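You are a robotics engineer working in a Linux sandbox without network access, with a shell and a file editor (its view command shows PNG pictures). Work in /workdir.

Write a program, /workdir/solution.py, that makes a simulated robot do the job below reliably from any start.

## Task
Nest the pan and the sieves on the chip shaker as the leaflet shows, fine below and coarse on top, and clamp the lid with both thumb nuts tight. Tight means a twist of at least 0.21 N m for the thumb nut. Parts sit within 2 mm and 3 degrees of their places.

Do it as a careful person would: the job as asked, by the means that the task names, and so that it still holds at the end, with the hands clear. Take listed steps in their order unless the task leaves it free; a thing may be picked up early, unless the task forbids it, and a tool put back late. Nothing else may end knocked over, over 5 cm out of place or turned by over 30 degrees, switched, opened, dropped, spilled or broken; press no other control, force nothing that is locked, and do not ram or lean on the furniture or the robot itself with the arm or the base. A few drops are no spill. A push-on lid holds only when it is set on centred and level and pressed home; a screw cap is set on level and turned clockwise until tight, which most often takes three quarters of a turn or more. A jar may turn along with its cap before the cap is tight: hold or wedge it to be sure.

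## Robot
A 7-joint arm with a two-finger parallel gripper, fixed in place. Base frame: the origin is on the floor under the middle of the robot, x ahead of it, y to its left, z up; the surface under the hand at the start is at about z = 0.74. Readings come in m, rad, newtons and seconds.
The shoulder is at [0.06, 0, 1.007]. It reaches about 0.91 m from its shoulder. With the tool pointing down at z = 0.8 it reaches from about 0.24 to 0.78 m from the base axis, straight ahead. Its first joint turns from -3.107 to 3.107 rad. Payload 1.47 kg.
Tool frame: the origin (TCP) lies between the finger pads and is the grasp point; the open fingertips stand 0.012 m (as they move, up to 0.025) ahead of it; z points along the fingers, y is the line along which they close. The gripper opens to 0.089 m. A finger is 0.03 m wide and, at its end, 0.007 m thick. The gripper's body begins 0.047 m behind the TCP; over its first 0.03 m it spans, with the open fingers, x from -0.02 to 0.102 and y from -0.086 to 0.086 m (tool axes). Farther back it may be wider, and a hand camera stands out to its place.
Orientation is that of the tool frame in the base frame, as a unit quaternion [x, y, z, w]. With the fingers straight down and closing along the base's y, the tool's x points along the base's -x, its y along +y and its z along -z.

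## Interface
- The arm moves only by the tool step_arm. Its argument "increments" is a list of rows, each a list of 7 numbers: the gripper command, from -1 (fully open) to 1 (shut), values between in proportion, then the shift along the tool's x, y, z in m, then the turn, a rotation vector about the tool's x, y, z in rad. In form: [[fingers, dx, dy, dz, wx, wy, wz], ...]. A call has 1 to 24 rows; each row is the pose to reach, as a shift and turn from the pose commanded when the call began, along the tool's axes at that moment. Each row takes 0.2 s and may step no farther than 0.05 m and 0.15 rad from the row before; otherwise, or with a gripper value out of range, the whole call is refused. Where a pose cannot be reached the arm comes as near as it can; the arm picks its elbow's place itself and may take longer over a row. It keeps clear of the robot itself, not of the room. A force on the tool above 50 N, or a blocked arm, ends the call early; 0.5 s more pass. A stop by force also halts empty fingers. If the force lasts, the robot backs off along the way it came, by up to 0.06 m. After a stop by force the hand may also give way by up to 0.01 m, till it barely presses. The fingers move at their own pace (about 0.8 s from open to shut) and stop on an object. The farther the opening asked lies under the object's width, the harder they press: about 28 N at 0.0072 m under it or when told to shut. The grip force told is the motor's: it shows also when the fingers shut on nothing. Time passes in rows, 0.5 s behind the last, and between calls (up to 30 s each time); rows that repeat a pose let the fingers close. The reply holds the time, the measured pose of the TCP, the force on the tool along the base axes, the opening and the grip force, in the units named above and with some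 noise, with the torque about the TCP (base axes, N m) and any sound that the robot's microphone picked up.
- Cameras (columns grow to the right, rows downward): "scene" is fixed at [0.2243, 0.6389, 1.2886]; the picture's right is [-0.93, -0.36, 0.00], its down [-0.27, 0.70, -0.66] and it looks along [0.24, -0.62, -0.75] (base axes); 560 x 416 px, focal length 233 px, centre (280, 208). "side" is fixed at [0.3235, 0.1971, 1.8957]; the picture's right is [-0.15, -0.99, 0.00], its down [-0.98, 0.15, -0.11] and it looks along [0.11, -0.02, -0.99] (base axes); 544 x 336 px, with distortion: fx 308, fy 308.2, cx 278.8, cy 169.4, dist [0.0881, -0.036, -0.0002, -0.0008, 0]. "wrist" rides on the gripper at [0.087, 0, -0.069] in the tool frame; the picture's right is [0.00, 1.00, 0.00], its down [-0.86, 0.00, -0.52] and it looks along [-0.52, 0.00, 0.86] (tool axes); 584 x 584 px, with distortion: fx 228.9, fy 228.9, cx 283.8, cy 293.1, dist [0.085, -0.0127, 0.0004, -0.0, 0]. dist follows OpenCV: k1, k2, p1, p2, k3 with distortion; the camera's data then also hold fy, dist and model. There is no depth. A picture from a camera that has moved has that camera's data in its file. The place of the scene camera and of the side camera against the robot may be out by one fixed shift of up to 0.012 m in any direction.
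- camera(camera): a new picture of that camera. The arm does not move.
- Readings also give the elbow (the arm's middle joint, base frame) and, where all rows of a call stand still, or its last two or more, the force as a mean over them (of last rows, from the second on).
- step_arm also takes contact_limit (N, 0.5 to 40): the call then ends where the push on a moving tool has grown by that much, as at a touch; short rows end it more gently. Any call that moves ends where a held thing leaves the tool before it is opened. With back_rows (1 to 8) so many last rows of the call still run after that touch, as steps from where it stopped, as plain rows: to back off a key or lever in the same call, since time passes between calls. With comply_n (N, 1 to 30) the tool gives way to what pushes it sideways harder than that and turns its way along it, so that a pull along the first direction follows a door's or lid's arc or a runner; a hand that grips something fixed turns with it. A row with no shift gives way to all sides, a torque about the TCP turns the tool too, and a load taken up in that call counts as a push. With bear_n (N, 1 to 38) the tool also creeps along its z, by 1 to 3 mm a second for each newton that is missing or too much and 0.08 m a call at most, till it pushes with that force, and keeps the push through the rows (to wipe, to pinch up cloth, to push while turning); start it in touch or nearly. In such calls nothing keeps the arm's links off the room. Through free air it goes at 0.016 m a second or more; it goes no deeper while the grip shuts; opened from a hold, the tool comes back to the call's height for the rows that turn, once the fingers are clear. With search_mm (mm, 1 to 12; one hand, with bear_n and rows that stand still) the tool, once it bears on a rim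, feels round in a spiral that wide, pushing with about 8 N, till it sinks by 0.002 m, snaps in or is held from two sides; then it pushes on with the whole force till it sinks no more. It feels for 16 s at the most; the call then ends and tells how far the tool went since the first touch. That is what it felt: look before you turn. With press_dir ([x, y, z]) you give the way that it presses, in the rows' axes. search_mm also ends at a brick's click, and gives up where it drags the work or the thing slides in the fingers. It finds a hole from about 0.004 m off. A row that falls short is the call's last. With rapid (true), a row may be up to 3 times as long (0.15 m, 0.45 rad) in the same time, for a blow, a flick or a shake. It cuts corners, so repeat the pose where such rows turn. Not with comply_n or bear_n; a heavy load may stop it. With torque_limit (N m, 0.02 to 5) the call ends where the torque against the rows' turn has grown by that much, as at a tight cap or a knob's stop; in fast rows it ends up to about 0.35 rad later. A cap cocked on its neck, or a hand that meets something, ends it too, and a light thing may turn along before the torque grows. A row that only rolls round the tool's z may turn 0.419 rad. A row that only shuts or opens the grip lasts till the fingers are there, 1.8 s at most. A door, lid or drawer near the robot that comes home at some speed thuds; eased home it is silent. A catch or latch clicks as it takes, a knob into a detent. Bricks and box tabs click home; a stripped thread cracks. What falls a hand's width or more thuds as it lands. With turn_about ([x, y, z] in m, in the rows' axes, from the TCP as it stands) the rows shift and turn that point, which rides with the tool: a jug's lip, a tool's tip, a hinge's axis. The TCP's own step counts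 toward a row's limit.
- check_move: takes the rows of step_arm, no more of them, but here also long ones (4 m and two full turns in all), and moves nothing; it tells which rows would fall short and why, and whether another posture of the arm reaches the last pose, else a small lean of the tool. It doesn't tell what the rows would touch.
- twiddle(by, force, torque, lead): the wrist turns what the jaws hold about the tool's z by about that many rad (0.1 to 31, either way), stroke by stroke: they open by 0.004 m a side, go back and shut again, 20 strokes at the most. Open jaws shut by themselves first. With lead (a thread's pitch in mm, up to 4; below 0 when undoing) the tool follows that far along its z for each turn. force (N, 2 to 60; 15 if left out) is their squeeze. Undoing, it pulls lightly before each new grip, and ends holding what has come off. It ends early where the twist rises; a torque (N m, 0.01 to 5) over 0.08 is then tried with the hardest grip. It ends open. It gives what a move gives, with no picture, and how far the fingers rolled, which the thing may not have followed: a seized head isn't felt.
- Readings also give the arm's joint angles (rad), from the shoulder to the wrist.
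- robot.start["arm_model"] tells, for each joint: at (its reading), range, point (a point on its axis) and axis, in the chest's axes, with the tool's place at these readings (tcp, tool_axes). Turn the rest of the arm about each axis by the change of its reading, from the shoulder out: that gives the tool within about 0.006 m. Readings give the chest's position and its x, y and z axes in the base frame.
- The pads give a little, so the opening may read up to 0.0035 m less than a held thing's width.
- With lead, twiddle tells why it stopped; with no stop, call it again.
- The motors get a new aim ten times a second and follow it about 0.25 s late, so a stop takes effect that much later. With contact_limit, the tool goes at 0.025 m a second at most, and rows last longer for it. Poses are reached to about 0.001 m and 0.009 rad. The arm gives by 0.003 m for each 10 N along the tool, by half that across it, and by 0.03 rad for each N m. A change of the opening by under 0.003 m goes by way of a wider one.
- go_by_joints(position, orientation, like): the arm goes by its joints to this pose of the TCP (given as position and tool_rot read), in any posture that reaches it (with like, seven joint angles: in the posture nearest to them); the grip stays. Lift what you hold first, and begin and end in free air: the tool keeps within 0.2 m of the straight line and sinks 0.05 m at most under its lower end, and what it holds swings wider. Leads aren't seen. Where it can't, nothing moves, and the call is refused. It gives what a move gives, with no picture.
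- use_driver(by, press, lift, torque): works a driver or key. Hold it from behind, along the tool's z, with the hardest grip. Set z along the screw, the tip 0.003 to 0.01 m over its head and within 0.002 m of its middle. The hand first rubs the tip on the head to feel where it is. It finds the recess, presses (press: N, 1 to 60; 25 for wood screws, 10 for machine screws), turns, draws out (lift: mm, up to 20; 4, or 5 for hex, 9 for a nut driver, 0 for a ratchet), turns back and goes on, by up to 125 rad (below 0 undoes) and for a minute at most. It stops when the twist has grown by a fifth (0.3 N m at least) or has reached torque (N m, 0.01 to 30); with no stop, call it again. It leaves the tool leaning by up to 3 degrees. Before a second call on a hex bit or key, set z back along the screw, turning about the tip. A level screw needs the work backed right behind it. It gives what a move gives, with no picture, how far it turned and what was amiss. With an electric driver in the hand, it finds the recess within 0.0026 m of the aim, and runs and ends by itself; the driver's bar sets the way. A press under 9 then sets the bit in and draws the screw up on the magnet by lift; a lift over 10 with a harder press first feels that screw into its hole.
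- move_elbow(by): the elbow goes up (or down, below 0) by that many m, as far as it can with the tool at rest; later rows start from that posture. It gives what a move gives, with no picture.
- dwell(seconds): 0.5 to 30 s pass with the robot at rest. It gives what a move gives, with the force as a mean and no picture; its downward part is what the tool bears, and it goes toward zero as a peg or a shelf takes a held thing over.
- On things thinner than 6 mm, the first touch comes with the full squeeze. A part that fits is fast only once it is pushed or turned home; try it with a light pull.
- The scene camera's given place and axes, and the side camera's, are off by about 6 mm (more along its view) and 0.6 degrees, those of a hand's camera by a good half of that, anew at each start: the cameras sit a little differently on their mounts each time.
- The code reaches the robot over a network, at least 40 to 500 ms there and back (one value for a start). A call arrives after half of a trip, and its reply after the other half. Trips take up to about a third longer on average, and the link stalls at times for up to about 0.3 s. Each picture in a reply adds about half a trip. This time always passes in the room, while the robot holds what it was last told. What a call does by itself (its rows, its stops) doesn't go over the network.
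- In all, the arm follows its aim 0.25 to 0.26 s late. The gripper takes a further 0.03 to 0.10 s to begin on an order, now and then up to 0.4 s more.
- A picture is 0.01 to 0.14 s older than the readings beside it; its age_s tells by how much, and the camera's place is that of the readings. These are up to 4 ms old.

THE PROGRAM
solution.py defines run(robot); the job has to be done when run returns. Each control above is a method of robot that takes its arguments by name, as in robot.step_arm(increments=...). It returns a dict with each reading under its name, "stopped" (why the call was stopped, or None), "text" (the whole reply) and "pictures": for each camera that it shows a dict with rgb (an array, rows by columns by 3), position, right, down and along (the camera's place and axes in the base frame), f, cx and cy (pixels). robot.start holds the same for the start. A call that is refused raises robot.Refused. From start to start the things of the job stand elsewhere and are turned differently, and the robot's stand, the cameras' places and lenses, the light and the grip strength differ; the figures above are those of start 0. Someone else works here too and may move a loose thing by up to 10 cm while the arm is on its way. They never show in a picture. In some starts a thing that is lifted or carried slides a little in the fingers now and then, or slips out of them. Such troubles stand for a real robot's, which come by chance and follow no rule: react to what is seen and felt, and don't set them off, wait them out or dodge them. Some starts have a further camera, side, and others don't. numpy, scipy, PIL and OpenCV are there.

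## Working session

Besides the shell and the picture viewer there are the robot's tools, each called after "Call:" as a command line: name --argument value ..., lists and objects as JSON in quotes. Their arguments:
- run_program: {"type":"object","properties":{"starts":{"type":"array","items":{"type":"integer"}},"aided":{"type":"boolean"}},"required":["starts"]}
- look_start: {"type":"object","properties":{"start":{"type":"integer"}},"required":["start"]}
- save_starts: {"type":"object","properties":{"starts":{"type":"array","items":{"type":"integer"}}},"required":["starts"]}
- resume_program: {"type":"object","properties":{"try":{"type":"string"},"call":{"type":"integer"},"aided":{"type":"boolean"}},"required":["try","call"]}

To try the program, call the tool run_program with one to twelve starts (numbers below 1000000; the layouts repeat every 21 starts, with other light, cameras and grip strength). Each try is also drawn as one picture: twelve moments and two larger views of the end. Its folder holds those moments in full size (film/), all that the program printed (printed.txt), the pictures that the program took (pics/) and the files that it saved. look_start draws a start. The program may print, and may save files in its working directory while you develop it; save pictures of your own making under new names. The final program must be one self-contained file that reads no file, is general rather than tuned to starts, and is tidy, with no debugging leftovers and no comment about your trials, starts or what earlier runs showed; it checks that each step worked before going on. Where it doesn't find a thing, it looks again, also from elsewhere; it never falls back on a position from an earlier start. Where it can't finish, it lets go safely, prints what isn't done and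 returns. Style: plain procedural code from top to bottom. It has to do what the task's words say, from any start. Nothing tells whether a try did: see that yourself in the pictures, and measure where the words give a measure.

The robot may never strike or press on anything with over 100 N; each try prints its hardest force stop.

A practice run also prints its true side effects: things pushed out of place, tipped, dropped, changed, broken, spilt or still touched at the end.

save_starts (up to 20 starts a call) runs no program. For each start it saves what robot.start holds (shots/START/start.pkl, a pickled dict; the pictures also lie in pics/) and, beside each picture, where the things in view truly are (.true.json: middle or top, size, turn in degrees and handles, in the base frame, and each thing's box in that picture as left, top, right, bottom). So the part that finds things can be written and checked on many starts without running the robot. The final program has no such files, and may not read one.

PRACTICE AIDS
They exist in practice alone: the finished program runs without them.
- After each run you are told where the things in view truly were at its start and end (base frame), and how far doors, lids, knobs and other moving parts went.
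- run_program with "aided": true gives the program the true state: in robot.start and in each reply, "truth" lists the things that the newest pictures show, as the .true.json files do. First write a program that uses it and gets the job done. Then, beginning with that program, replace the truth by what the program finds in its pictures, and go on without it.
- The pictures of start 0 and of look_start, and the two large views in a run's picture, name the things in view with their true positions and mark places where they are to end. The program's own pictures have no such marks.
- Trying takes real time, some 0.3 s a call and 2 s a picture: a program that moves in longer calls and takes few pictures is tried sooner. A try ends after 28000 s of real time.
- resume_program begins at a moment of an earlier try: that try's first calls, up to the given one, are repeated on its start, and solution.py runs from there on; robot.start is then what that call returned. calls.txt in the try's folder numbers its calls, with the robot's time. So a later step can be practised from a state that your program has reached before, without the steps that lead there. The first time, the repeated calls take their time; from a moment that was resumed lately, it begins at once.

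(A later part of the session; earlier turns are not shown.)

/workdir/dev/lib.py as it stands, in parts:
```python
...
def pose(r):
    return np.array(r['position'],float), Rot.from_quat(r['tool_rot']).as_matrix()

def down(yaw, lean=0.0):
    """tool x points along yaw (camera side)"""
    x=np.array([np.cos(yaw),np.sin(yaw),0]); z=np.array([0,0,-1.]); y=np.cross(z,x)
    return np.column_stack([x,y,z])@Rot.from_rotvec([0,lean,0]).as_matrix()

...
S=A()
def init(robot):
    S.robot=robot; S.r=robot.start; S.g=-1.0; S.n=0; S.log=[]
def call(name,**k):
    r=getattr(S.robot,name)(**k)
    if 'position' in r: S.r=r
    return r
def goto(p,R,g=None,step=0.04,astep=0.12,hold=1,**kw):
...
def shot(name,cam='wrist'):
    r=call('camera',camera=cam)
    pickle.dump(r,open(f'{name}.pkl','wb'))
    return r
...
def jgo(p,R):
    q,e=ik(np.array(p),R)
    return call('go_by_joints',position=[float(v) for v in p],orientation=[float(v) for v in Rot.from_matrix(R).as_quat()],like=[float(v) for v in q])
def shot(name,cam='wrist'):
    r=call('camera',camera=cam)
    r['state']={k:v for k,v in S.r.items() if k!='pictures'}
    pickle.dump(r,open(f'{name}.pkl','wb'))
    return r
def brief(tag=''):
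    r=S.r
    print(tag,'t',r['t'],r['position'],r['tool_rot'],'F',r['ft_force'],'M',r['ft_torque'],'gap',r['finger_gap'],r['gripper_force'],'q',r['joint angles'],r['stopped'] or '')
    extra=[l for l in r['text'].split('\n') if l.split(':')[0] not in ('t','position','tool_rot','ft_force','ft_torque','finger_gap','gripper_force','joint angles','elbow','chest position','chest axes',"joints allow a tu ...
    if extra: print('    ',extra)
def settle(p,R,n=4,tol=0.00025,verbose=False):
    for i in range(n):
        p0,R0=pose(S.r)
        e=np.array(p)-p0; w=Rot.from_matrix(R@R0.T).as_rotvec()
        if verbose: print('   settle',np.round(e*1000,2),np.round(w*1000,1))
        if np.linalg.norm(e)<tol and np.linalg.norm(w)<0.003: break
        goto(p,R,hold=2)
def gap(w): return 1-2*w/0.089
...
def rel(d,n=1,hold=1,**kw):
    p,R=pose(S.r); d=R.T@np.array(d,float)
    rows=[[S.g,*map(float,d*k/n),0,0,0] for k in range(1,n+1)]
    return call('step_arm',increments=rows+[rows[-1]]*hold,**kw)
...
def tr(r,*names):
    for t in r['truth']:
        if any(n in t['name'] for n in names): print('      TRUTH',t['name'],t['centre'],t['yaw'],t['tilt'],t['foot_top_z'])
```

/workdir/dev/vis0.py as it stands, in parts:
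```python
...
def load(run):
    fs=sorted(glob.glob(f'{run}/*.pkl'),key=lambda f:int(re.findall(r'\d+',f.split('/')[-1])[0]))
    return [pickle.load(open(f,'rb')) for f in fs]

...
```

```bash
cd /workdir; cat runs/008*/printed.txt | cut -c1-320; tail -3 runs/008*/calls.txt
```

```text
gripped t 94.9 [0.5743, 0.1848, 0.7845] [0.989, 0.15, 0.001, 0.0] F [-0.3, 0.1, 0.2] M [-0.01, 0.01, 0.02] gap 0.0047 26.2 q [0.0, 0.534, 0.372, 1.918, -0.279, 0.737, 0.232] 
     ['mean force: [0.1, -0.14, 0.1]']
over t 102.1 [0.4654, -0.1724, 0.8781] [0.999, 0.052, 0.002, 0.003] F [-0.3, -0.2, 0.4] M [0.05, -0.01, 0.0] gap 0.0047 26.6 q [-0.398, 0.019, -0.003, 2.293, -0.005, 0.822, -0.503] 
     ['mean force: [0.12, -0.16, -0.49]']
search t 120.0 [0.4658, -0.1722, 0.864] [0.999, 0.049, 0.002, 0.005] F [-1.2, -0.2, 6.7] M [-0.03, -0.01, -0.02] gap 0.0047 26.6 q [-0.386, 0.045, -0.012, 2.309, -0.01, 0.78, -0.489] 
     ['mean force: [-1.28, -0.01, 6.78]', 'the tool went since the first touch: [-0.0004, 0.0005, -0.0002]']
      TRUTH fine sieve [0.47, -0.221, 0.841] -38.0 0 [0.82, 0.862]
gripped t 130.2 [0.4288, -0.5579, 0.782] [0.958, 0.288, 0.001, 0.0] F [0.2, 0.3, 0.4] M [0.0, -0.01, 0.01] gap 0.0045 26.2 q [-0.853, 0.913, -0.208, 1.232, 0.195, 1.016, -1.67] 
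     ['mean force: [0.08, 0.14, 0.14]']
over t 137.1 [0.4643, -0.172, 0.9117] [0.999, 0.053, -0.001, 0.0] F [-0.3, 0.4, -1.7] M [0.06, -0.02, 0.0] gap 0.0045 26.4 q [-0.37, -0.033, -0.031, 2.244, -0.003, 0.93, -0.506] 
     ['mean force: [0.27, 0.1, -1.04]']
search t 155.2 [0.4654, -0.1709, 0.8958] [0.998, 0.055, 0.003, 0.001] F [-0.1, -1.3, 8.3] M [0.02, 0.03, -0.01] gap 0.0045 26.0 q [-0.361, -0.01, -0.038, 2.272, 0.0, 0.874, -0.51] 
     ['mean force: [-0.89, -0.93, 6.68]', 'the tool went since the first touch: [-0.0003, 0.0006, -0.0003]']
      TRUTH medium sieve [0.47, -0.219, 0.875] -161.0 0 [0.854, 0.896]
gripped t 165.3 [0.6472, 0.033, 0.7848] [0.989, 0.149, 0.001, -0.001] F [0.4, -0.3, 0.5] M [-0.03, -0.01, -0.02] gap 0.0048 26.5 q [-0.066, 0.623, 0.14, 1.726, -0.11, 0.799, -0.176] 
     ['mean force: [0.19, -0.09, 0.02]']
over t 171.6 [0.4646, -0.172, 0.9461] [0.999, 0.053, 0.003, -0.003] F [0.1, -0.6, -1.3] M [0.03, -0.01, 0.02] gap 0.0048 26.7 q [-0.325, -0.079, -0.08, 2.19, 0.002, 1.026, -0.511] 
     ['mean force: [0.09, -0.06, -0.87]']
search t 189.6 [0.4668, -0.1721, 0.9326] [0.998, 0.055, 0.002, -0.001] F [-0.1, 1.7, 9.1] M [0.09, 0.0, -0.04] gap 0.0048 26.0 q [-0.316, -0.056, -0.084, 2.208, -0.002, 0.986, -0.51] 
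     ['mean force: [-0.3, 0.12, 6.87]', 'the tool went since the first touch: [0.0015, 0.0006, -0.0003]']
      TRUTH coarse sieve [0.472, -0.22, 0.909] -98.0 0 [0.888, 0.93]
lid t 198.2 [0.3874, 0.0169, 0.7753] [0.871, -0.492, -0.002, 0.003] F [0.3, 0.3, 1.2] M [-0.03, 0.01, -0.01] gap 0.05 0.2 q [-0.326, -0.045, 0.387, 2.754, 0.031, 0.433, 1.059] 
     ['mean force: [0.28, -0.29, -0.48]']
gripped t 199.4 [0.3873, 0.0169, 0.7754] [0.871, -0.492, -0.001, 0.003] F [0.2, -0.8, -0.1] M [0.01, 0.04, 0.01] gap 0.0253 28.0 q [-0.326, -0.045, 0.387, 2.756, 0.033, 0.433, 1.059] 
     ['mean force: [-0.25, -0.18, 0.4]']
      TRUTH clamp lid [0.387, 0.017, 0.755] 31.0 0 [0.74, 0.77]
   settle [ 0.8  0.  -0.2] [5.7 0.3 3.7]
   settle [-0.4  0.   0.8] [-4.3  1.2 -4.8]
      TRUTH clamp lid [0.47, -0.222, 0.97] 6.0 0 [0.954, 0.986]
search t 225.7 [0.4698, -0.2199, 0.9633] [0.738, -0.675, 0.011, 0.005] F [-2.8, -4.5, 6.3] M [-0.08, 0.1, -0.09] gap 0.0253 28.4 q [-0.538, -0.021, 0.052, 2.08, -0.017, 1.065, 1.004] 
     ['mean force: [0.54, -0.24, 5.53]', 'the tool went since the first touch: [-0.0009, 0.0018, -0.0019]']
      TRUTH clamp lid [0.47, -0.221, 0.945] 6.0 0 [0.93, 0.96]
      TRUTH clamp lid [0.47, -0.221, 0.945] 6.0 0 [0.93, 0.96]
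nut t 236.1 [0.6647, -0.1787, 0.7674] [1.0, 0.0, 0.0, 0.0] F [0.0, -0.4, -0.7] M [0.01, -0.03, -0.01] gap 0.05 0.1 q [-0.442, 0.794, 0.201, 1.492, -0.187, 0.874, -0.18] 
     ['mean force: [0.19, 0.05, -0.07]']
gripped t 237.2 [0.6648, -0.1788, 0.7675] [1.0, 0.0, 0.0, 0.0] F [0.2, 0.0, 0.8] M [0.01, -0.01, -0.02] gap 0.0291 27.8 q [-0.443, 0.794, 0.201, 1.491, -0.187, 0.874, -0.18] 
     ['mean force: [0.26, 0.21, 0.41]']
      TRUTH thumb nut [0.664, -0.179, 0.748] 20.0 0 [0.74, 0.756]
      TRUTH thumb nut [0.621, -0.322, 0.748] -22.0 0 [0.74, 0.756]
      TRUTH thumb nut [0.662, -0.177, 0.991] 20.0 0 [0.983, 1.0]
      TRUTH thumb nut [0.621, -0.322, 0.748] -22.0 0 [0.74, 0.756]
   settle [ 0.3  0.9 -0.5] [ 0.  4. -4.]
   settle [-0.2 -0.2  0.7] [-2. -6.  6.]
      TRUTH thumb nut [0.54, -0.215, 0.961] 20.0 0 [0.952, 0.969]
      TRUTH thumb nut [0.621, -0.322, 0.748] -22.0 0 [0.74, 0.756]
119 243.6 s step_arm
120 244.8 s step_arm
121 244.8 s camera
```

```bash
cd /workdir; cat > dev/ex5.py <<'E'
def run(robot):
    init(robot); S.g=1
    brief('start')
    rel([0,0,-0.016],n=8,contact_limit=4); brief('touch'); tr(shot('e0'),'nut')
    for i in range(2):
        call('step_arm',increments=[[1,0,0,0,0,0,0.2*k] for k in range(1,8)],bear_n=4); brief('turn'); tr(shot(f'e1{i}'),'nut')
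    for i in range(3):
        r=call('twiddle',by=20,lead=1.25,torque=0.3); brief('twiddle'); tr(shot(f'e2{i}'),'nut','lid','shaker')
        if r['stopped']: break
E
cat dev/lib.py dev/ex5.py > solution.py
```

```text
(no output)
```

Call:
resume_program --try "008_start18" --call 120 --aided true

```text
start 18: the program ran to its end; ended at 267 s after 8 calls; force stops 0; side effects: none; picture: runs/009_start18/film.png
truly, at the start (base frame, m): chip shaker middle [0.47, -0.222, 0.844], turned 6.0 degrees; catch pan middle [0.66, -0.457, 0.761], turned -135.0 degrees; fine sieve middle [0.59, 0.138, 0.761], turned -24.0 degrees; medium sieve middle [0.455, -0.599, 0.761], turned -135.0 degrees; coarse sieve middle [0.66, -0.015, 0.761], turned -89.0 degrees; clamp lid middle [0.388, 0.017, 0.755], turned 31.0 degrees; thumb nut middle [0.664, -0.178, 0.748], turned 20.0 degrees; thumb nut middle [0.621, -0.322, 0.748], turned -22.0 degrees
truly, at the end (base frame, m): chip shaker middle [0.47, -0.222, 0.844], turned 6.0 degrees; catch pan middle [0.471, -0.222, 0.807], turned -178.0 degrees; fine sieve middle [0.47, -0.221, 0.841], turned -44.0 degrees; medium sieve middle [0.47, -0.221, 0.875], turned -166.0 degrees; coarse sieve middle [0.471, -0.222, 0.909], turned -99.0 degrees; clamp lid middle [0.471, -0.222, 0.945], turned 7.0 degrees; thumb nut middle [0.55, -0.357, 0.748], turned 137.0 degrees; thumb nut middle [0.621, -0.322, 0.748], turned -22.0 degrees; leaflet middle [0.954, -0.233, 0.873], turned -86.0 degrees
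start t 245.2 [0.54, -0.2195, 0.98] [1.0, -0.005, 0.001, -0.005] F [-0.1, -0.5, -0.5] M [-0.01, -0.01, 0.02] gap 0.029 28.1 q [-0.59, 0.19, 0.171, 1.772, -0.024, 1.185, -0.401] 
     ['mean force: [0.25, -0.26, -0.38]']
touch t 246.7 [0.5401, -0.2194, 0.975] [1.0, -0.005, 0.001, -0.005] F [-0.2, 0.1, 0.8] M [0.01, 0.02, 0.01] gap 0.029 28.4 q [-0.588, 0.194, 0.169, 1.782, -0.024, 1.173, -0.401] stopped in row 5: the force on the tool changed by as much as was asked; the commanded pose now lies on the row's line, as far along as the tool got
     ["stopped in row 5: the force on the tool changed by as much as was asked; the commanded pose now lies on the row's line, as far along as the tool got"]
      TRUTH thumb nut [0.539, -0.219, 0.956] 16.0 0 [0.947, 0.964]
      TRUTH thumb nut [0.621, -0.322, 0.748] -22.0 0 [0.74, 0.756]
turn t 248.9 [0.5398, -0.2199, 0.975] [0.761, -0.649, 0.0, -0.005] F [-0.2, 0.0, 4.2] M [0.01, -0.09, 0.02] gap 0.029 27.6 q [-0.471, 0.187, 0.04, 1.789, 0.003, 1.164, 0.979] 
      TRUTH thumb nut [0.54, -0.219, 0.955] -65.0 1 [0.947, 0.964]
      TRUTH thumb nut [0.621, -0.322, 0.748] -22.0 0 [0.74, 0.756]
turn t 251.0 [0.5394, -0.22, 0.975] [-0.163, 0.987, 0.003, 0.005] F [0.6, 0.9, 3.4] M [0.07, -0.01, 0.01] gap 0.029 28.3 q [-0.356, 0.185, -0.087, 1.792, 0.03, 1.162, 2.361] 
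      TRUTH thumb nut [0.54, -0.22, 0.955] -145.0 1 [0.947, 0.964]
      TRUTH thumb nut [0.621, -0.322, 0.748] -22.0 0 [0.74, 0.756]
twiddle t 267.0 [0.5386, -0.2201, 0.9717] [0.987, 0.162, 0.002, -0.003] F [-0.2, 0.1, 0.0] M [0.02, 0.0, 0.01] gap 0.0 20.0 q [-0.538, 0.188, 0.113, 1.798, -0.014, 1.159, -0.749] the grip shut on nothing
     ['mean force: [-0.14, 0.02, -0.04]', 'fingers rolled: 0.0', 'strokes: 0', 'stopped: the grip shut on nothing']
      TRUTH chip shaker [0.47, -0.222, 0.844] 6.0 0 [0.74, 0.947]
      TRUTH clamp lid [0.471, -0.222, 0.945] 7.0 0 [0.93, 0.96]
      TRUTH thumb nut [0.55, -0.357, 0.748] 137.0 180 [0.74, 0.756]
      TRUTH thumb nut [0.621, -0.322, 0.748] -22.0 0 [0.74, 0.756]
```

```bash
cd /workdir; cat runs/009*/printed.txt | cut -c1-520; tail -13 runs/009*/calls.txt
```

```text
start t 245.2 [0.54, -0.2195, 0.98] [1.0, -0.005, 0.001, -0.005] F [-0.1, -0.5, -0.5] M [-0.01, -0.01, 0.02] gap 0.029 28.1 q [-0.59, 0.19, 0.171, 1.772, -0.024, 1.185, -0.401] 
     ['mean force: [0.25, -0.26, -0.38]']
touch t 246.7 [0.5401, -0.2194, 0.975] [1.0, -0.005, 0.001, -0.005] F [-0.2, 0.1, 0.8] M [0.01, 0.02, 0.01] gap 0.029 28.4 q [-0.588, 0.194, 0.169, 1.782, -0.024, 1.173, -0.401] stopped in row 5: the force on the tool changed by as much as was asked; the commanded pose now lies on the row's line, as far along as the tool got
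     ["stopped in row 5: the force on the tool changed by as much as was asked; the commanded pose now lies on the row's line, as far along as the tool got"]
      TRUTH thumb nut [0.539, -0.219, 0.956] 16.0 0 [0.947, 0.964]
      TRUTH thumb nut [0.621, -0.322, 0.748] -22.0 0 [0.74, 0.756]
turn t 248.9 [0.5398, -0.2199, 0.975] [0.761, -0.649, 0.0, -0.005] F [-0.2, 0.0, 4.2] M [0.01, -0.09, 0.02] gap 0.029 27.6 q [-0.471, 0.187, 0.04, 1.789, 0.003, 1.164, 0.979] 
      TRUTH thumb nut [0.54, -0.219, 0.955] -65.0 1 [0.947, 0.964]
      TRUTH thumb nut [0.621, -0.322, 0.748] -22.0 0 [0.74, 0.756]
turn t 251.0 [0.5394, -0.22, 0.975] [-0.163, 0.987, 0.003, 0.005] F [0.6, 0.9, 3.4] M [0.07, -0.01, 0.01] gap 0.029 28.3 q [-0.356, 0.185, -0.087, 1.792, 0.03, 1.162, 2.361] 
      TRUTH thumb nut [0.54, -0.22, 0.955] -145.0 1 [0.947, 0.964]
      TRUTH thumb nut [0.621, -0.322, 0.748] -22.0 0 [0.74, 0.756]
twiddle t 267.0 [0.5386, -0.2201, 0.9717] [0.987, 0.162, 0.002, -0.003] F [-0.2, 0.1, 0.0] M [0.02, 0.0, 0.01] gap 0.0 20.0 q [-0.538, 0.188, 0.113, 1.798, -0.014, 1.159, -0.749] the grip shut on nothing
     ['mean force: [-0.14, 0.02, -0.04]', 'fingers rolled: 0.0', 'strokes: 0', 'stopped: the grip shut on nothing']
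      TRUTH chip shaker [0.47, -0.222, 0.844] 6.0 0 [0.74, 0.947]
      TRUTH clamp lid [0.471, -0.222, 0.945] 7.0 0 [0.93, 0.96]
      TRUTH thumb nut [0.55, -0.357, 0.748] 137.0 180 [0.74, 0.756]
      TRUTH thumb nut [0.621, -0.322, 0.748] -22.0 0 [0.74, 0.756]
116 240.0 s camera
117 241.6 s step_arm
118 242.9 s step_arm
119 244.0 s step_arm
120 245.2 s step_arm
121 246.7 s step_arm
122 246.8 s camera
123 248.9 s step_arm
124 248.9 s camera
125 251.0 s step_arm
126 251.0 s camera
127 267.0 s twiddle
128 267.1 s camera
```

```bash
cd /workdir; cat > dev/ex5.py <<'E'
def run(robot):
    init(robot); S.g=1
    brief('start')
    rod=np.array([0.5418,-0.2143])+[0.0007,-0.0007]; R=down(0)
    goto([*rod,0.98],R,hold=2); settle([*rod,0.98],R,n=2,verbose=True); tr(shot('d2'),'nut')
    rel([0,0,-0.016],n=8,contact_limit=4); brief('touch'); tr(shot('e0'),'nut')
    for i in range(2):
        call('step_arm',increments=[[1,0,0,0,0,0,0.2*k] for k in range(1,8)],bear_n=4); brief('turn'); tr(shot(f'e1{i}'),'nut')
    for i in range(3):
        r=call('twiddle',by=20,lead=1.25,torque=0.3); brief('twiddle'); tr(shot(f'e2{i}'),'nut','lid','shaker')
        if r['stopped']: break
E
cat dev/lib.py dev/ex5.py > solution.py
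```

```text
(no output)
```

Call:
resume_program --try "008_start18" --call 120 --aided true

```text
start 18: the program ran to its end; ended at 441 s after 16 calls; force stops 0; side effects: none; picture: runs/010_start18/film.png
truly, at the start (base frame, m): chip shaker middle [0.47, -0.222, 0.844], turned 6.0 degrees; catch pan middle [0.66, -0.457, 0.761], turned -135.0 degrees; fine sieve middle [0.59, 0.138, 0.761], turned -24.0 degrees; medium sieve middle [0.455, -0.599, 0.761], turned -135.0 degrees; coarse sieve middle [0.66, -0.015, 0.761], turned -89.0 degrees; clamp lid middle [0.388, 0.017, 0.755], turned 31.0 degrees; thumb nut middle [0.664, -0.178, 0.748], turned 20.0 degrees; thumb nut middle [0.621, -0.322, 0.748], turned -22.0 degrees
truly, at the end (base frame, m): chip shaker middle [0.47, -0.222, 0.844], turned 6.0 degrees; catch pan middle [0.471, -0.222, 0.807], turned -178.0 degrees; fine sieve middle [0.47, -0.221, 0.841], turned -44.0 degrees; medium sieve middle [0.47, -0.221, 0.875], turned -166.0 degrees; coarse sieve middle [0.471, -0.222, 0.909], turned -98.0 degrees; clamp lid middle [0.473, -0.222, 0.952], turned 7.0 degrees; thumb nut middle [0.542, -0.215, 0.942], turned -137.0 degrees; thumb nut middle [0.621, -0.322, 0.748], turned -22.0 degrees; leaflet middle [0.954, -0.233, 0.873], turned -86.0 degrees
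on the row's line, as far along as the tool got"]
      TRUTH thumb nut [0.542, -0.215, 0.951] 16.0 0 [0.943, 0.959]
      TRUTH thumb nut [0.621, -0.322, 0.748] -22.0 0 [0.74, 0.756]
turn t 252.8 [0.542, -0.2152, 0.9706] [0.766, -0.643, 0.0, -0.003] F [-0.5, 3.0, 3.3] M [0.02, 0.06, 0.02] gap 0.0289 28.2 q [-0.463, 0.19, 0.042, 1.798, -0.002, 1.152, 0.979] 
      TRUTH thumb nut [0.542, -0.215, 0.951] -64.0 0 [0.943, 0.959]
      TRUTH thumb nut [0.621, -0.322, 0.748] -22.0 0 [0.74, 0.756]
turn t 254.9 [0.5415, -0.2148, 0.9701] [-0.169, 0.986, 0.0, 0.002] F [-3.6, 3.9, 3.9] M [-0.01, 0.0, 0.06] gap 0.0289 27.7 q [-0.342, 0.188, -0.086, 1.801, 0.021, 1.15, 2.368] 
      TRUTH thumb nut [0.542, -0.215, 0.951] -145.0 0 [0.943, 0.959]
      TRUTH thumb nut [0.621, -0.322, 0.748] -22.0 0 [0.74, 0.756]
twiddle t 315.4 [0.5417, -0.2145, 0.9674] [0.007, 1.0, 0.001, 0.001] F [0.2, 0.5, -0.1] M [0.0, 0.01, 0.01] gap 0.0438 0.0 q [-0.103, 0.202, -0.347, 1.805, 0.079, 1.147, 2.681] 
     ['mean force: [-0.11, 0.31, -0.24]', 'fingers rolled: 16.057', 'strokes: 6']
      TRUTH chip shaker [0.47, -0.222, 0.844] 6.0 0 [0.74, 0.947]
      TRUTH clamp lid [0.471, -0.222, 0.945] 6.0 0 [0.93, 0.96]
      TRUTH thumb nut [0.542, -0.215, 0.948] 15.0 0 [0.94, 0.956]
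      TRUTH thumb nut [0.621, -0.322, 0.748] -22.0 0 [0.74, 0.756]
twiddle t 375.0 [0.5423, -0.2142, 0.9648] [0.01, 1.0, -0.006, 0.005] F [-0.2, 0.6, 0.7] M [0.01, 0.0, 0.01] gap 0.0444 0.0 q [-0.042, 0.199, -0.405, 1.824, 0.079, 1.122, 2.69] 
     ['mean force: [-0.05, 0.05, 0.1]', 'fingers rolled: 15.708', 'strokes: 6']
      TRUTH chip shaker [0.47, -0.222, 0.844] 6.0 0 [0.74, 0.947]
      TRUTH clamp lid [0.471, -0.222, 0.945] 6.0 0 [0.93, 0.96]
      TRUTH thumb nut [0.542, -0.215, 0.944] -166.0 0 [0.936, 0.952]
      TRUTH thumb nut [0.621, -0.322, 0.748] -22.0 0 [0.74, 0.756]
twiddle t 440.8 [0.5421, -0.2146, 0.9623] [0.958, -0.287, 0.01, 0.004] F [0.3, 0.5, 0.1] M [0.02, 0.02, -0.01] gap 0.0444 0.1 q [-0.223, 0.185, -0.209, 1.838, 0.037, 1.103, 0.138] the twist at the wrist rose to the torque asked for
     ['mean force: [-0.03, 0.07, -0.11]', 'fingers rolled: 12.985', 'strokes: 7', 'stopped: the twist at the wrist rose to the torque asked for']
      TRUTH chip shaker [0.47, -0.222, 0.844] 6.0 0 [0.74, 0.947]
      TRUTH clamp lid [0.473, -0.222, 0.952] 7.0 8 [0.924, 0.979]
      TRUTH thumb nut [0.542, -0.215, 0.942] -137.0 0 [0.934, 0.95]
      TRUTH thumb nut [0.621, -0.322, 0.748] -22.0 0 [0.74, 0.756]
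```

```bash
cd /workdir; cat runs/010*/printed.txt | cut -c1-520 | head -5; tail -13 runs/010*/calls.txt
```

```text
start t 245.2 [0.54, -0.2195, 0.98] [1.0, -0.005, 0.001, -0.005] F [-0.1, -0.5, -0.5] M [-0.01, -0.01, 0.02] gap 0.029 28.1 q [-0.59, 0.19, 0.171, 1.772, -0.024, 1.185, -0.401] 
     ['mean force: [0.25, -0.26, -0.38]']
   settle [-0.9 -0.6  0.5] [ 4.  0. -2.]
   settle [0.3 0.4 0.5] [ 4.  0. -2.]
      TRUTH thumb nut [0.541, -0.215, 0.961] 16.0 1 [0.952, 0.969]
124 248.8 s camera
125 250.7 s step_arm
126 250.7 s camera
127 252.8 s step_arm
128 252.8 s camera
129 254.9 s step_arm
130 254.9 s camera
131 315.4 s twiddle
132 315.5 s camera
133 375.0 s twiddle
134 375.1 s camera
135 440.8 s twiddle
136 440.8 s camera
```

```bash
cd /workdir/runs; python3 -c "
import cv2,numpy as np,pickle
fs=['008_start18/'+f for f in ('b2','c0','c1','c3','d1')]+['010_start18/'+f for f in ('d2','e0','e21','e22')]
a=[pickle.load(open(f+'.pkl','rb'))['pictures']['wrist']['rgb'][...,::-1] for f in fs]
cv2.imwrite('/tmp/b.png',np.vstack([np.hstack(a[:3]),np.hstack(a[3:6]),np.hstack(a[6:9])]))
for f in fs:
  for t in pickle.load(open(f+'.pkl','rb'))['truth']:
    if t['name']=='leaflet': print(t)
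ims=[]
for i in range(21):
    s=pickle.load(open(f'../shots/{i}/start.pkl','rb'))
    im=s['pictures']['side']['rgb'][...,::-1].copy(); cv2.putText(im,str(i),(5,20),0,0.7,(0,255,255),2); ims.append(im)
ims+=[ims[0]*0]*3
cv2.imwrite('/tmp/a.png',np.vstack([np.hstack(ims[k:k+4]) for k in range(0,24,4)]))
"; grep -l leaflet ../shots/*/pics/*.true.json | wc -l
```

```text
{'name': 'leaflet', 'centre': [0.954, -0.233, 0.873], 'size': [0.42, 0.193, 0.265], 'yaw': -86.0, 'tilt': 0, 'foot_top_z': [0.74, 1.005]}
{'name': 'leaflet', 'centre': [0.954, -0.233, 0.873], 'size': [0.42, 0.193, 0.265], 'yaw': -86.0, 'tilt': 0, 'foot_top_z': [0.74, 1.005]}
{'name': 'leaflet', 'centre': [0.954, -0.233, 0.873], 'size': [0.42, 0.193, 0.265], 'yaw': -86.0, 'tilt': 0, 'foot_top_z': [0.74, 1.005]}
{'name': 'leaflet', 'centre': [0.954, -0.233, 0.873], 'size': [0.42, 0.193, 0.265], 'yaw': -86.0, 'tilt': 0, 'foot_top_z': [0.74, 1.005]}
{'name': 'leaflet', 'centre': [0.954, -0.233, 0.873], 'size': [0.42, 0.193, 0.265], 'yaw': -86.0, 'tilt': 0, 'foot_top_z': [0.74, 1.005]}
0
```

View /tmp/b.png

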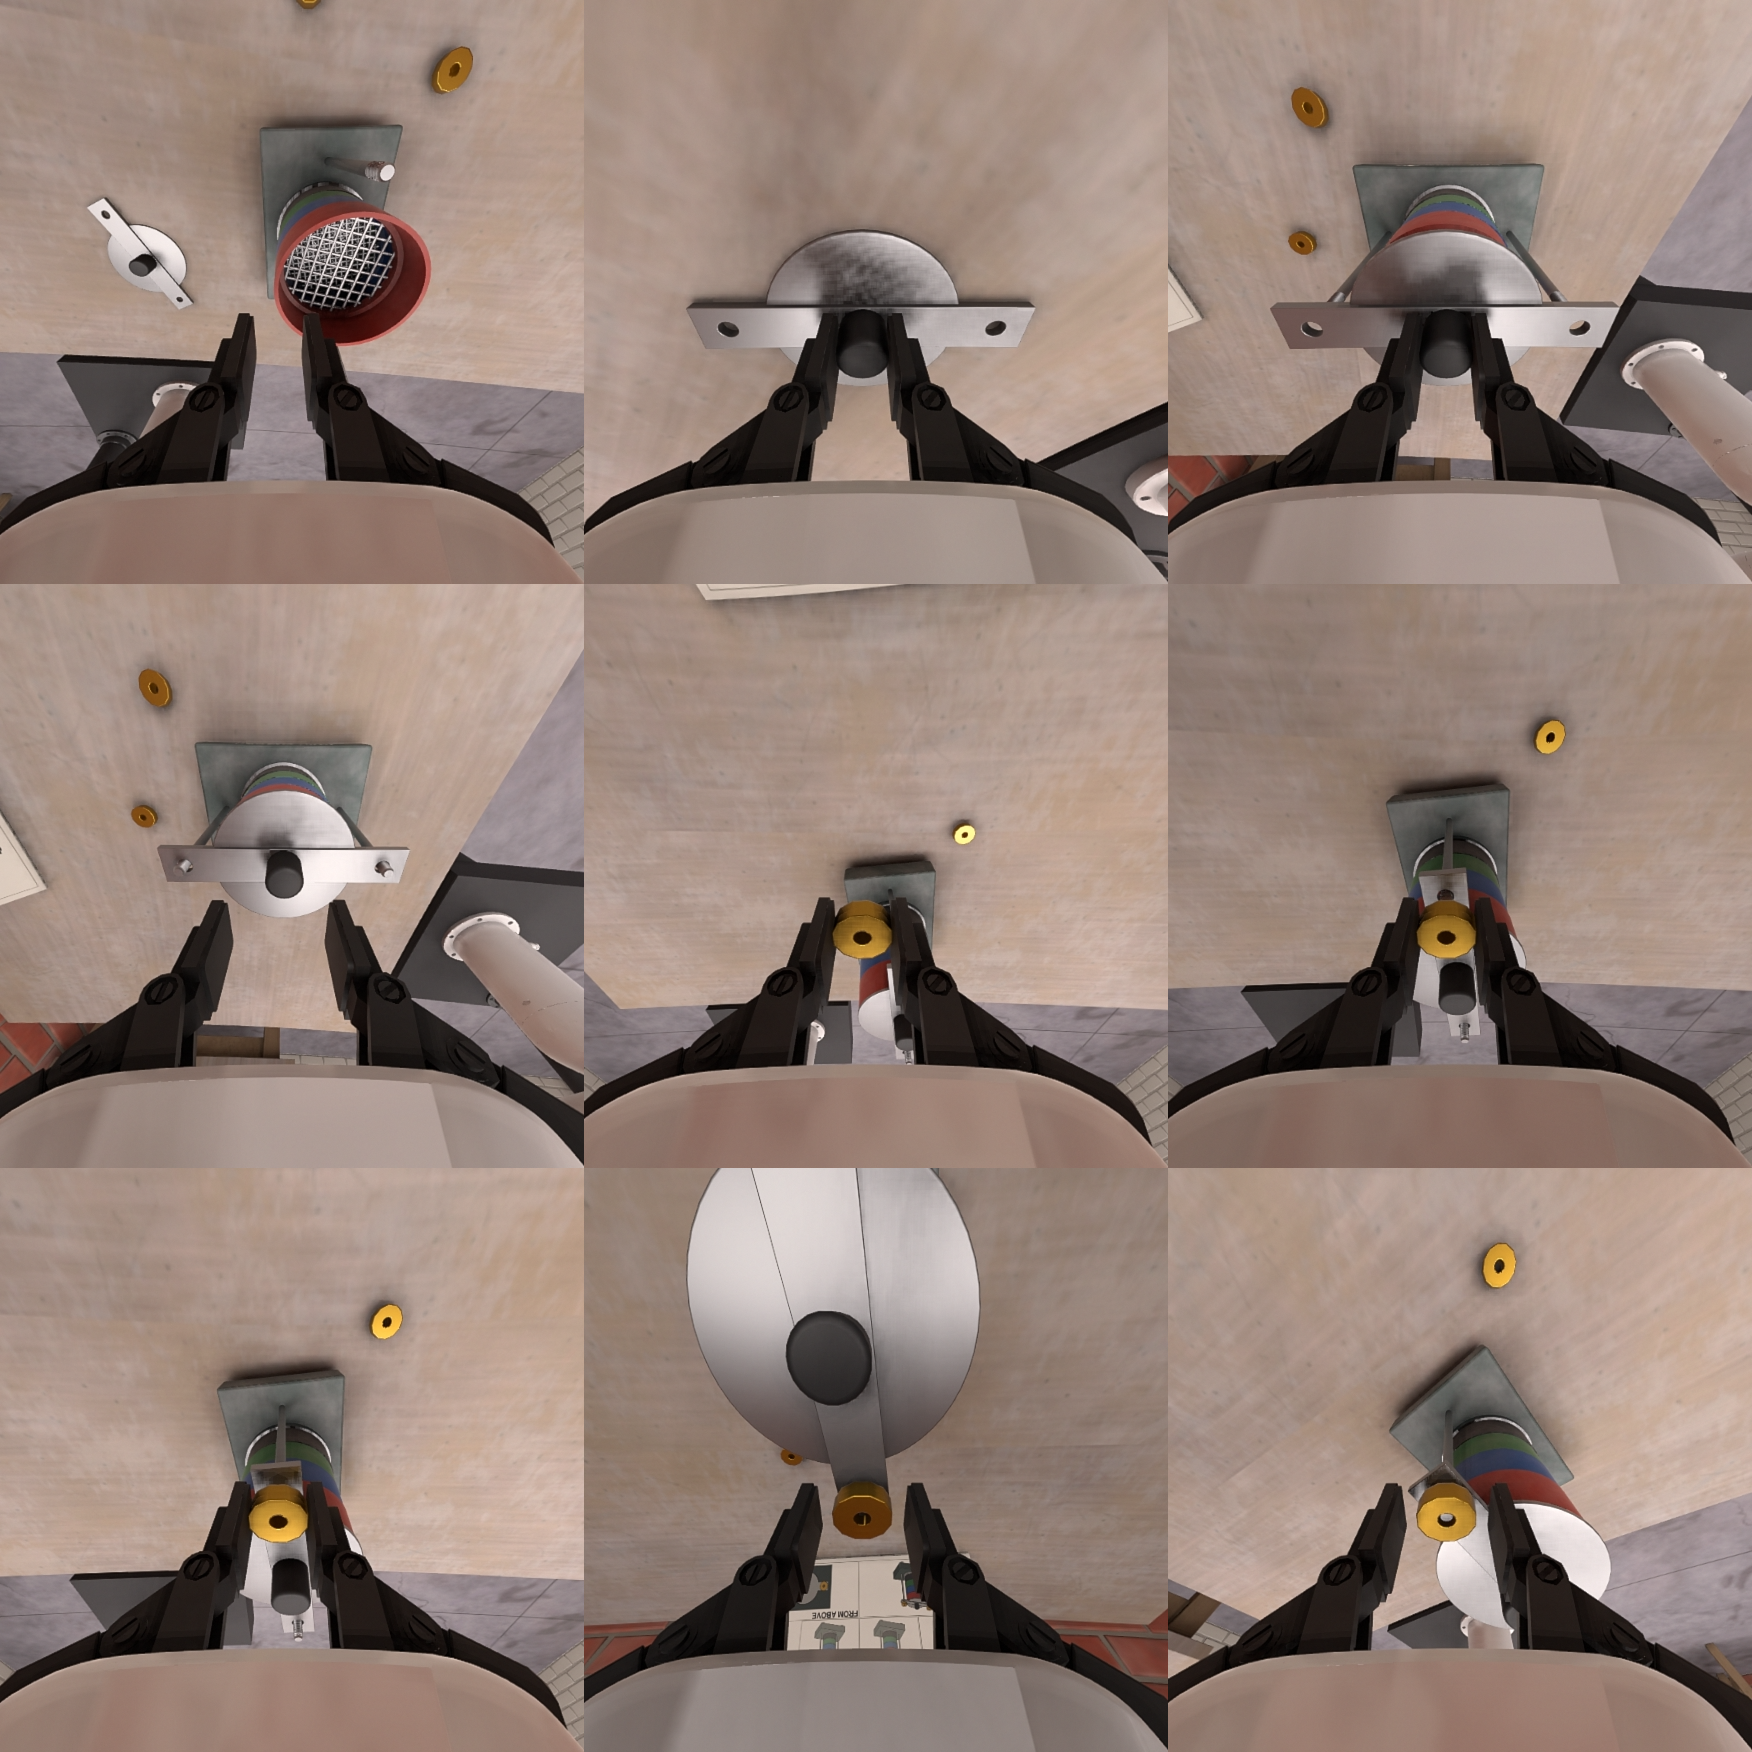

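View /tmp/a.png

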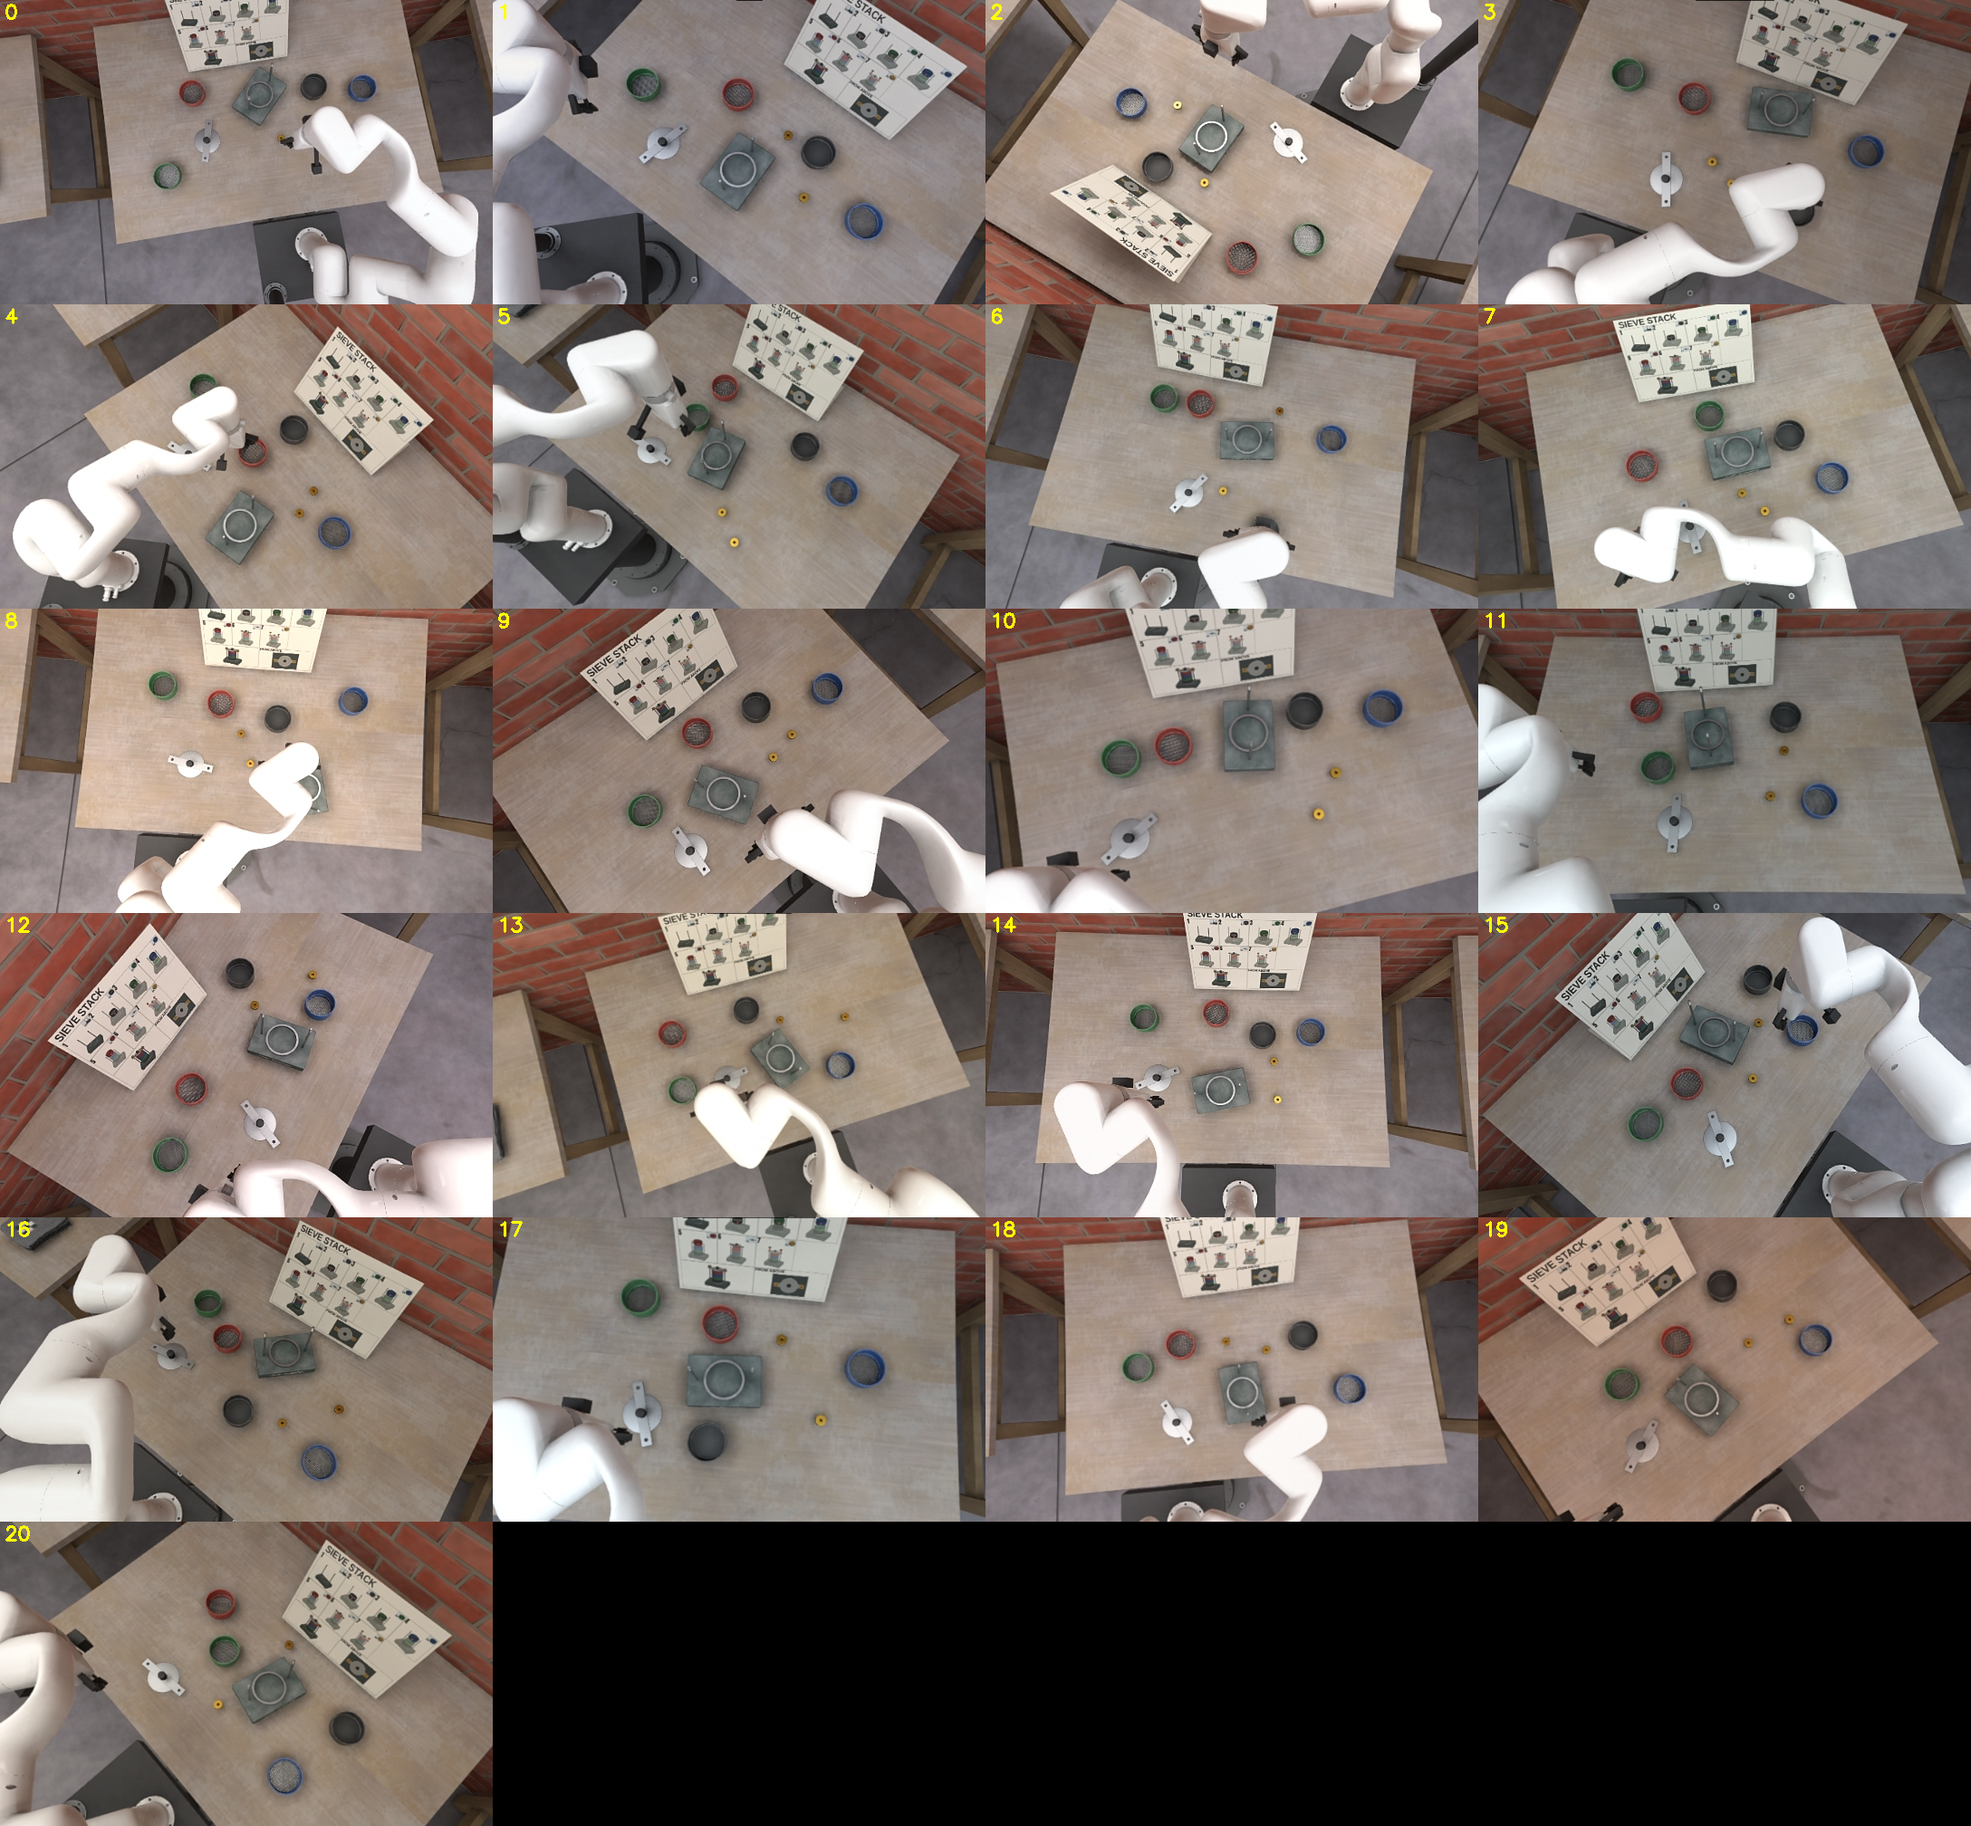

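```bash
cd /workdir; cat > dev/ex6.py <<'E'
def polar(az,r,z): return np.array([0.06+r*np.cos(az),r*np.sin(az),z])
def run(robot):
    init(robot)
    S.truth=robot.start['truth']
    p,R=pose(S.r)
    side=1 if p[1]>0 else -1
    if p[2]<1.09: goto([p[0],p[1],1.1],R,hold=0)
    k=0
    jgo(polar(0.85*side,0.5,1.12),down(0.85*side,0.35)); brief()
    for az in (0.85*side,0,-0.85*side):
        goto(polar(az,0.5,1.12),down(az,0.35),hold=3,step=0.048); brief(); shot(f's{k}'); k+=1
    sh=[t for t in S.truth if t['name']=='chip shaker']
    c=np.array(sh[0]['centre']); az=np.arctan2(c[1],c[0]-0.06); r=np.hypot(c[0]-0.06,c[1])
    for dy in (1.5*side,0,-1.5*side):
        R=down(az+dy)
        p=polar(az,min(r,0.64),1.03)-R[:,0]*(0.0 if dy==0 else -0.04)
        goto(p,R,hold=3,step=0.048,astep=0.148); brief(); shot(f's{k}'); k+=1
    sc=robot.start['pictures']['scene']
    if abs(c[0]-0.559)<0.002:
        q=np.array(sc['position'])+0.36*np.array(sc['along']); q[2]=max(q[2]-0.08,0.98); print(q)
        az=np.arctan2(q[1],q[0]-0.06)
        goto(q+[0,0,0.05],down(az),g=gap(0.044),step=0.048)
        for j,dy in enumerate((-2.4,-1.6,-0.8,0,0.8,1.6,2.4)):
            goto(q,down(az+dy),hold=3,astep=0.148); brief(); shot(f'g{10+j}','scene')
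E
cat dev/lib.py dev/ex6.py > solution.py
```

```text
(no output)
```

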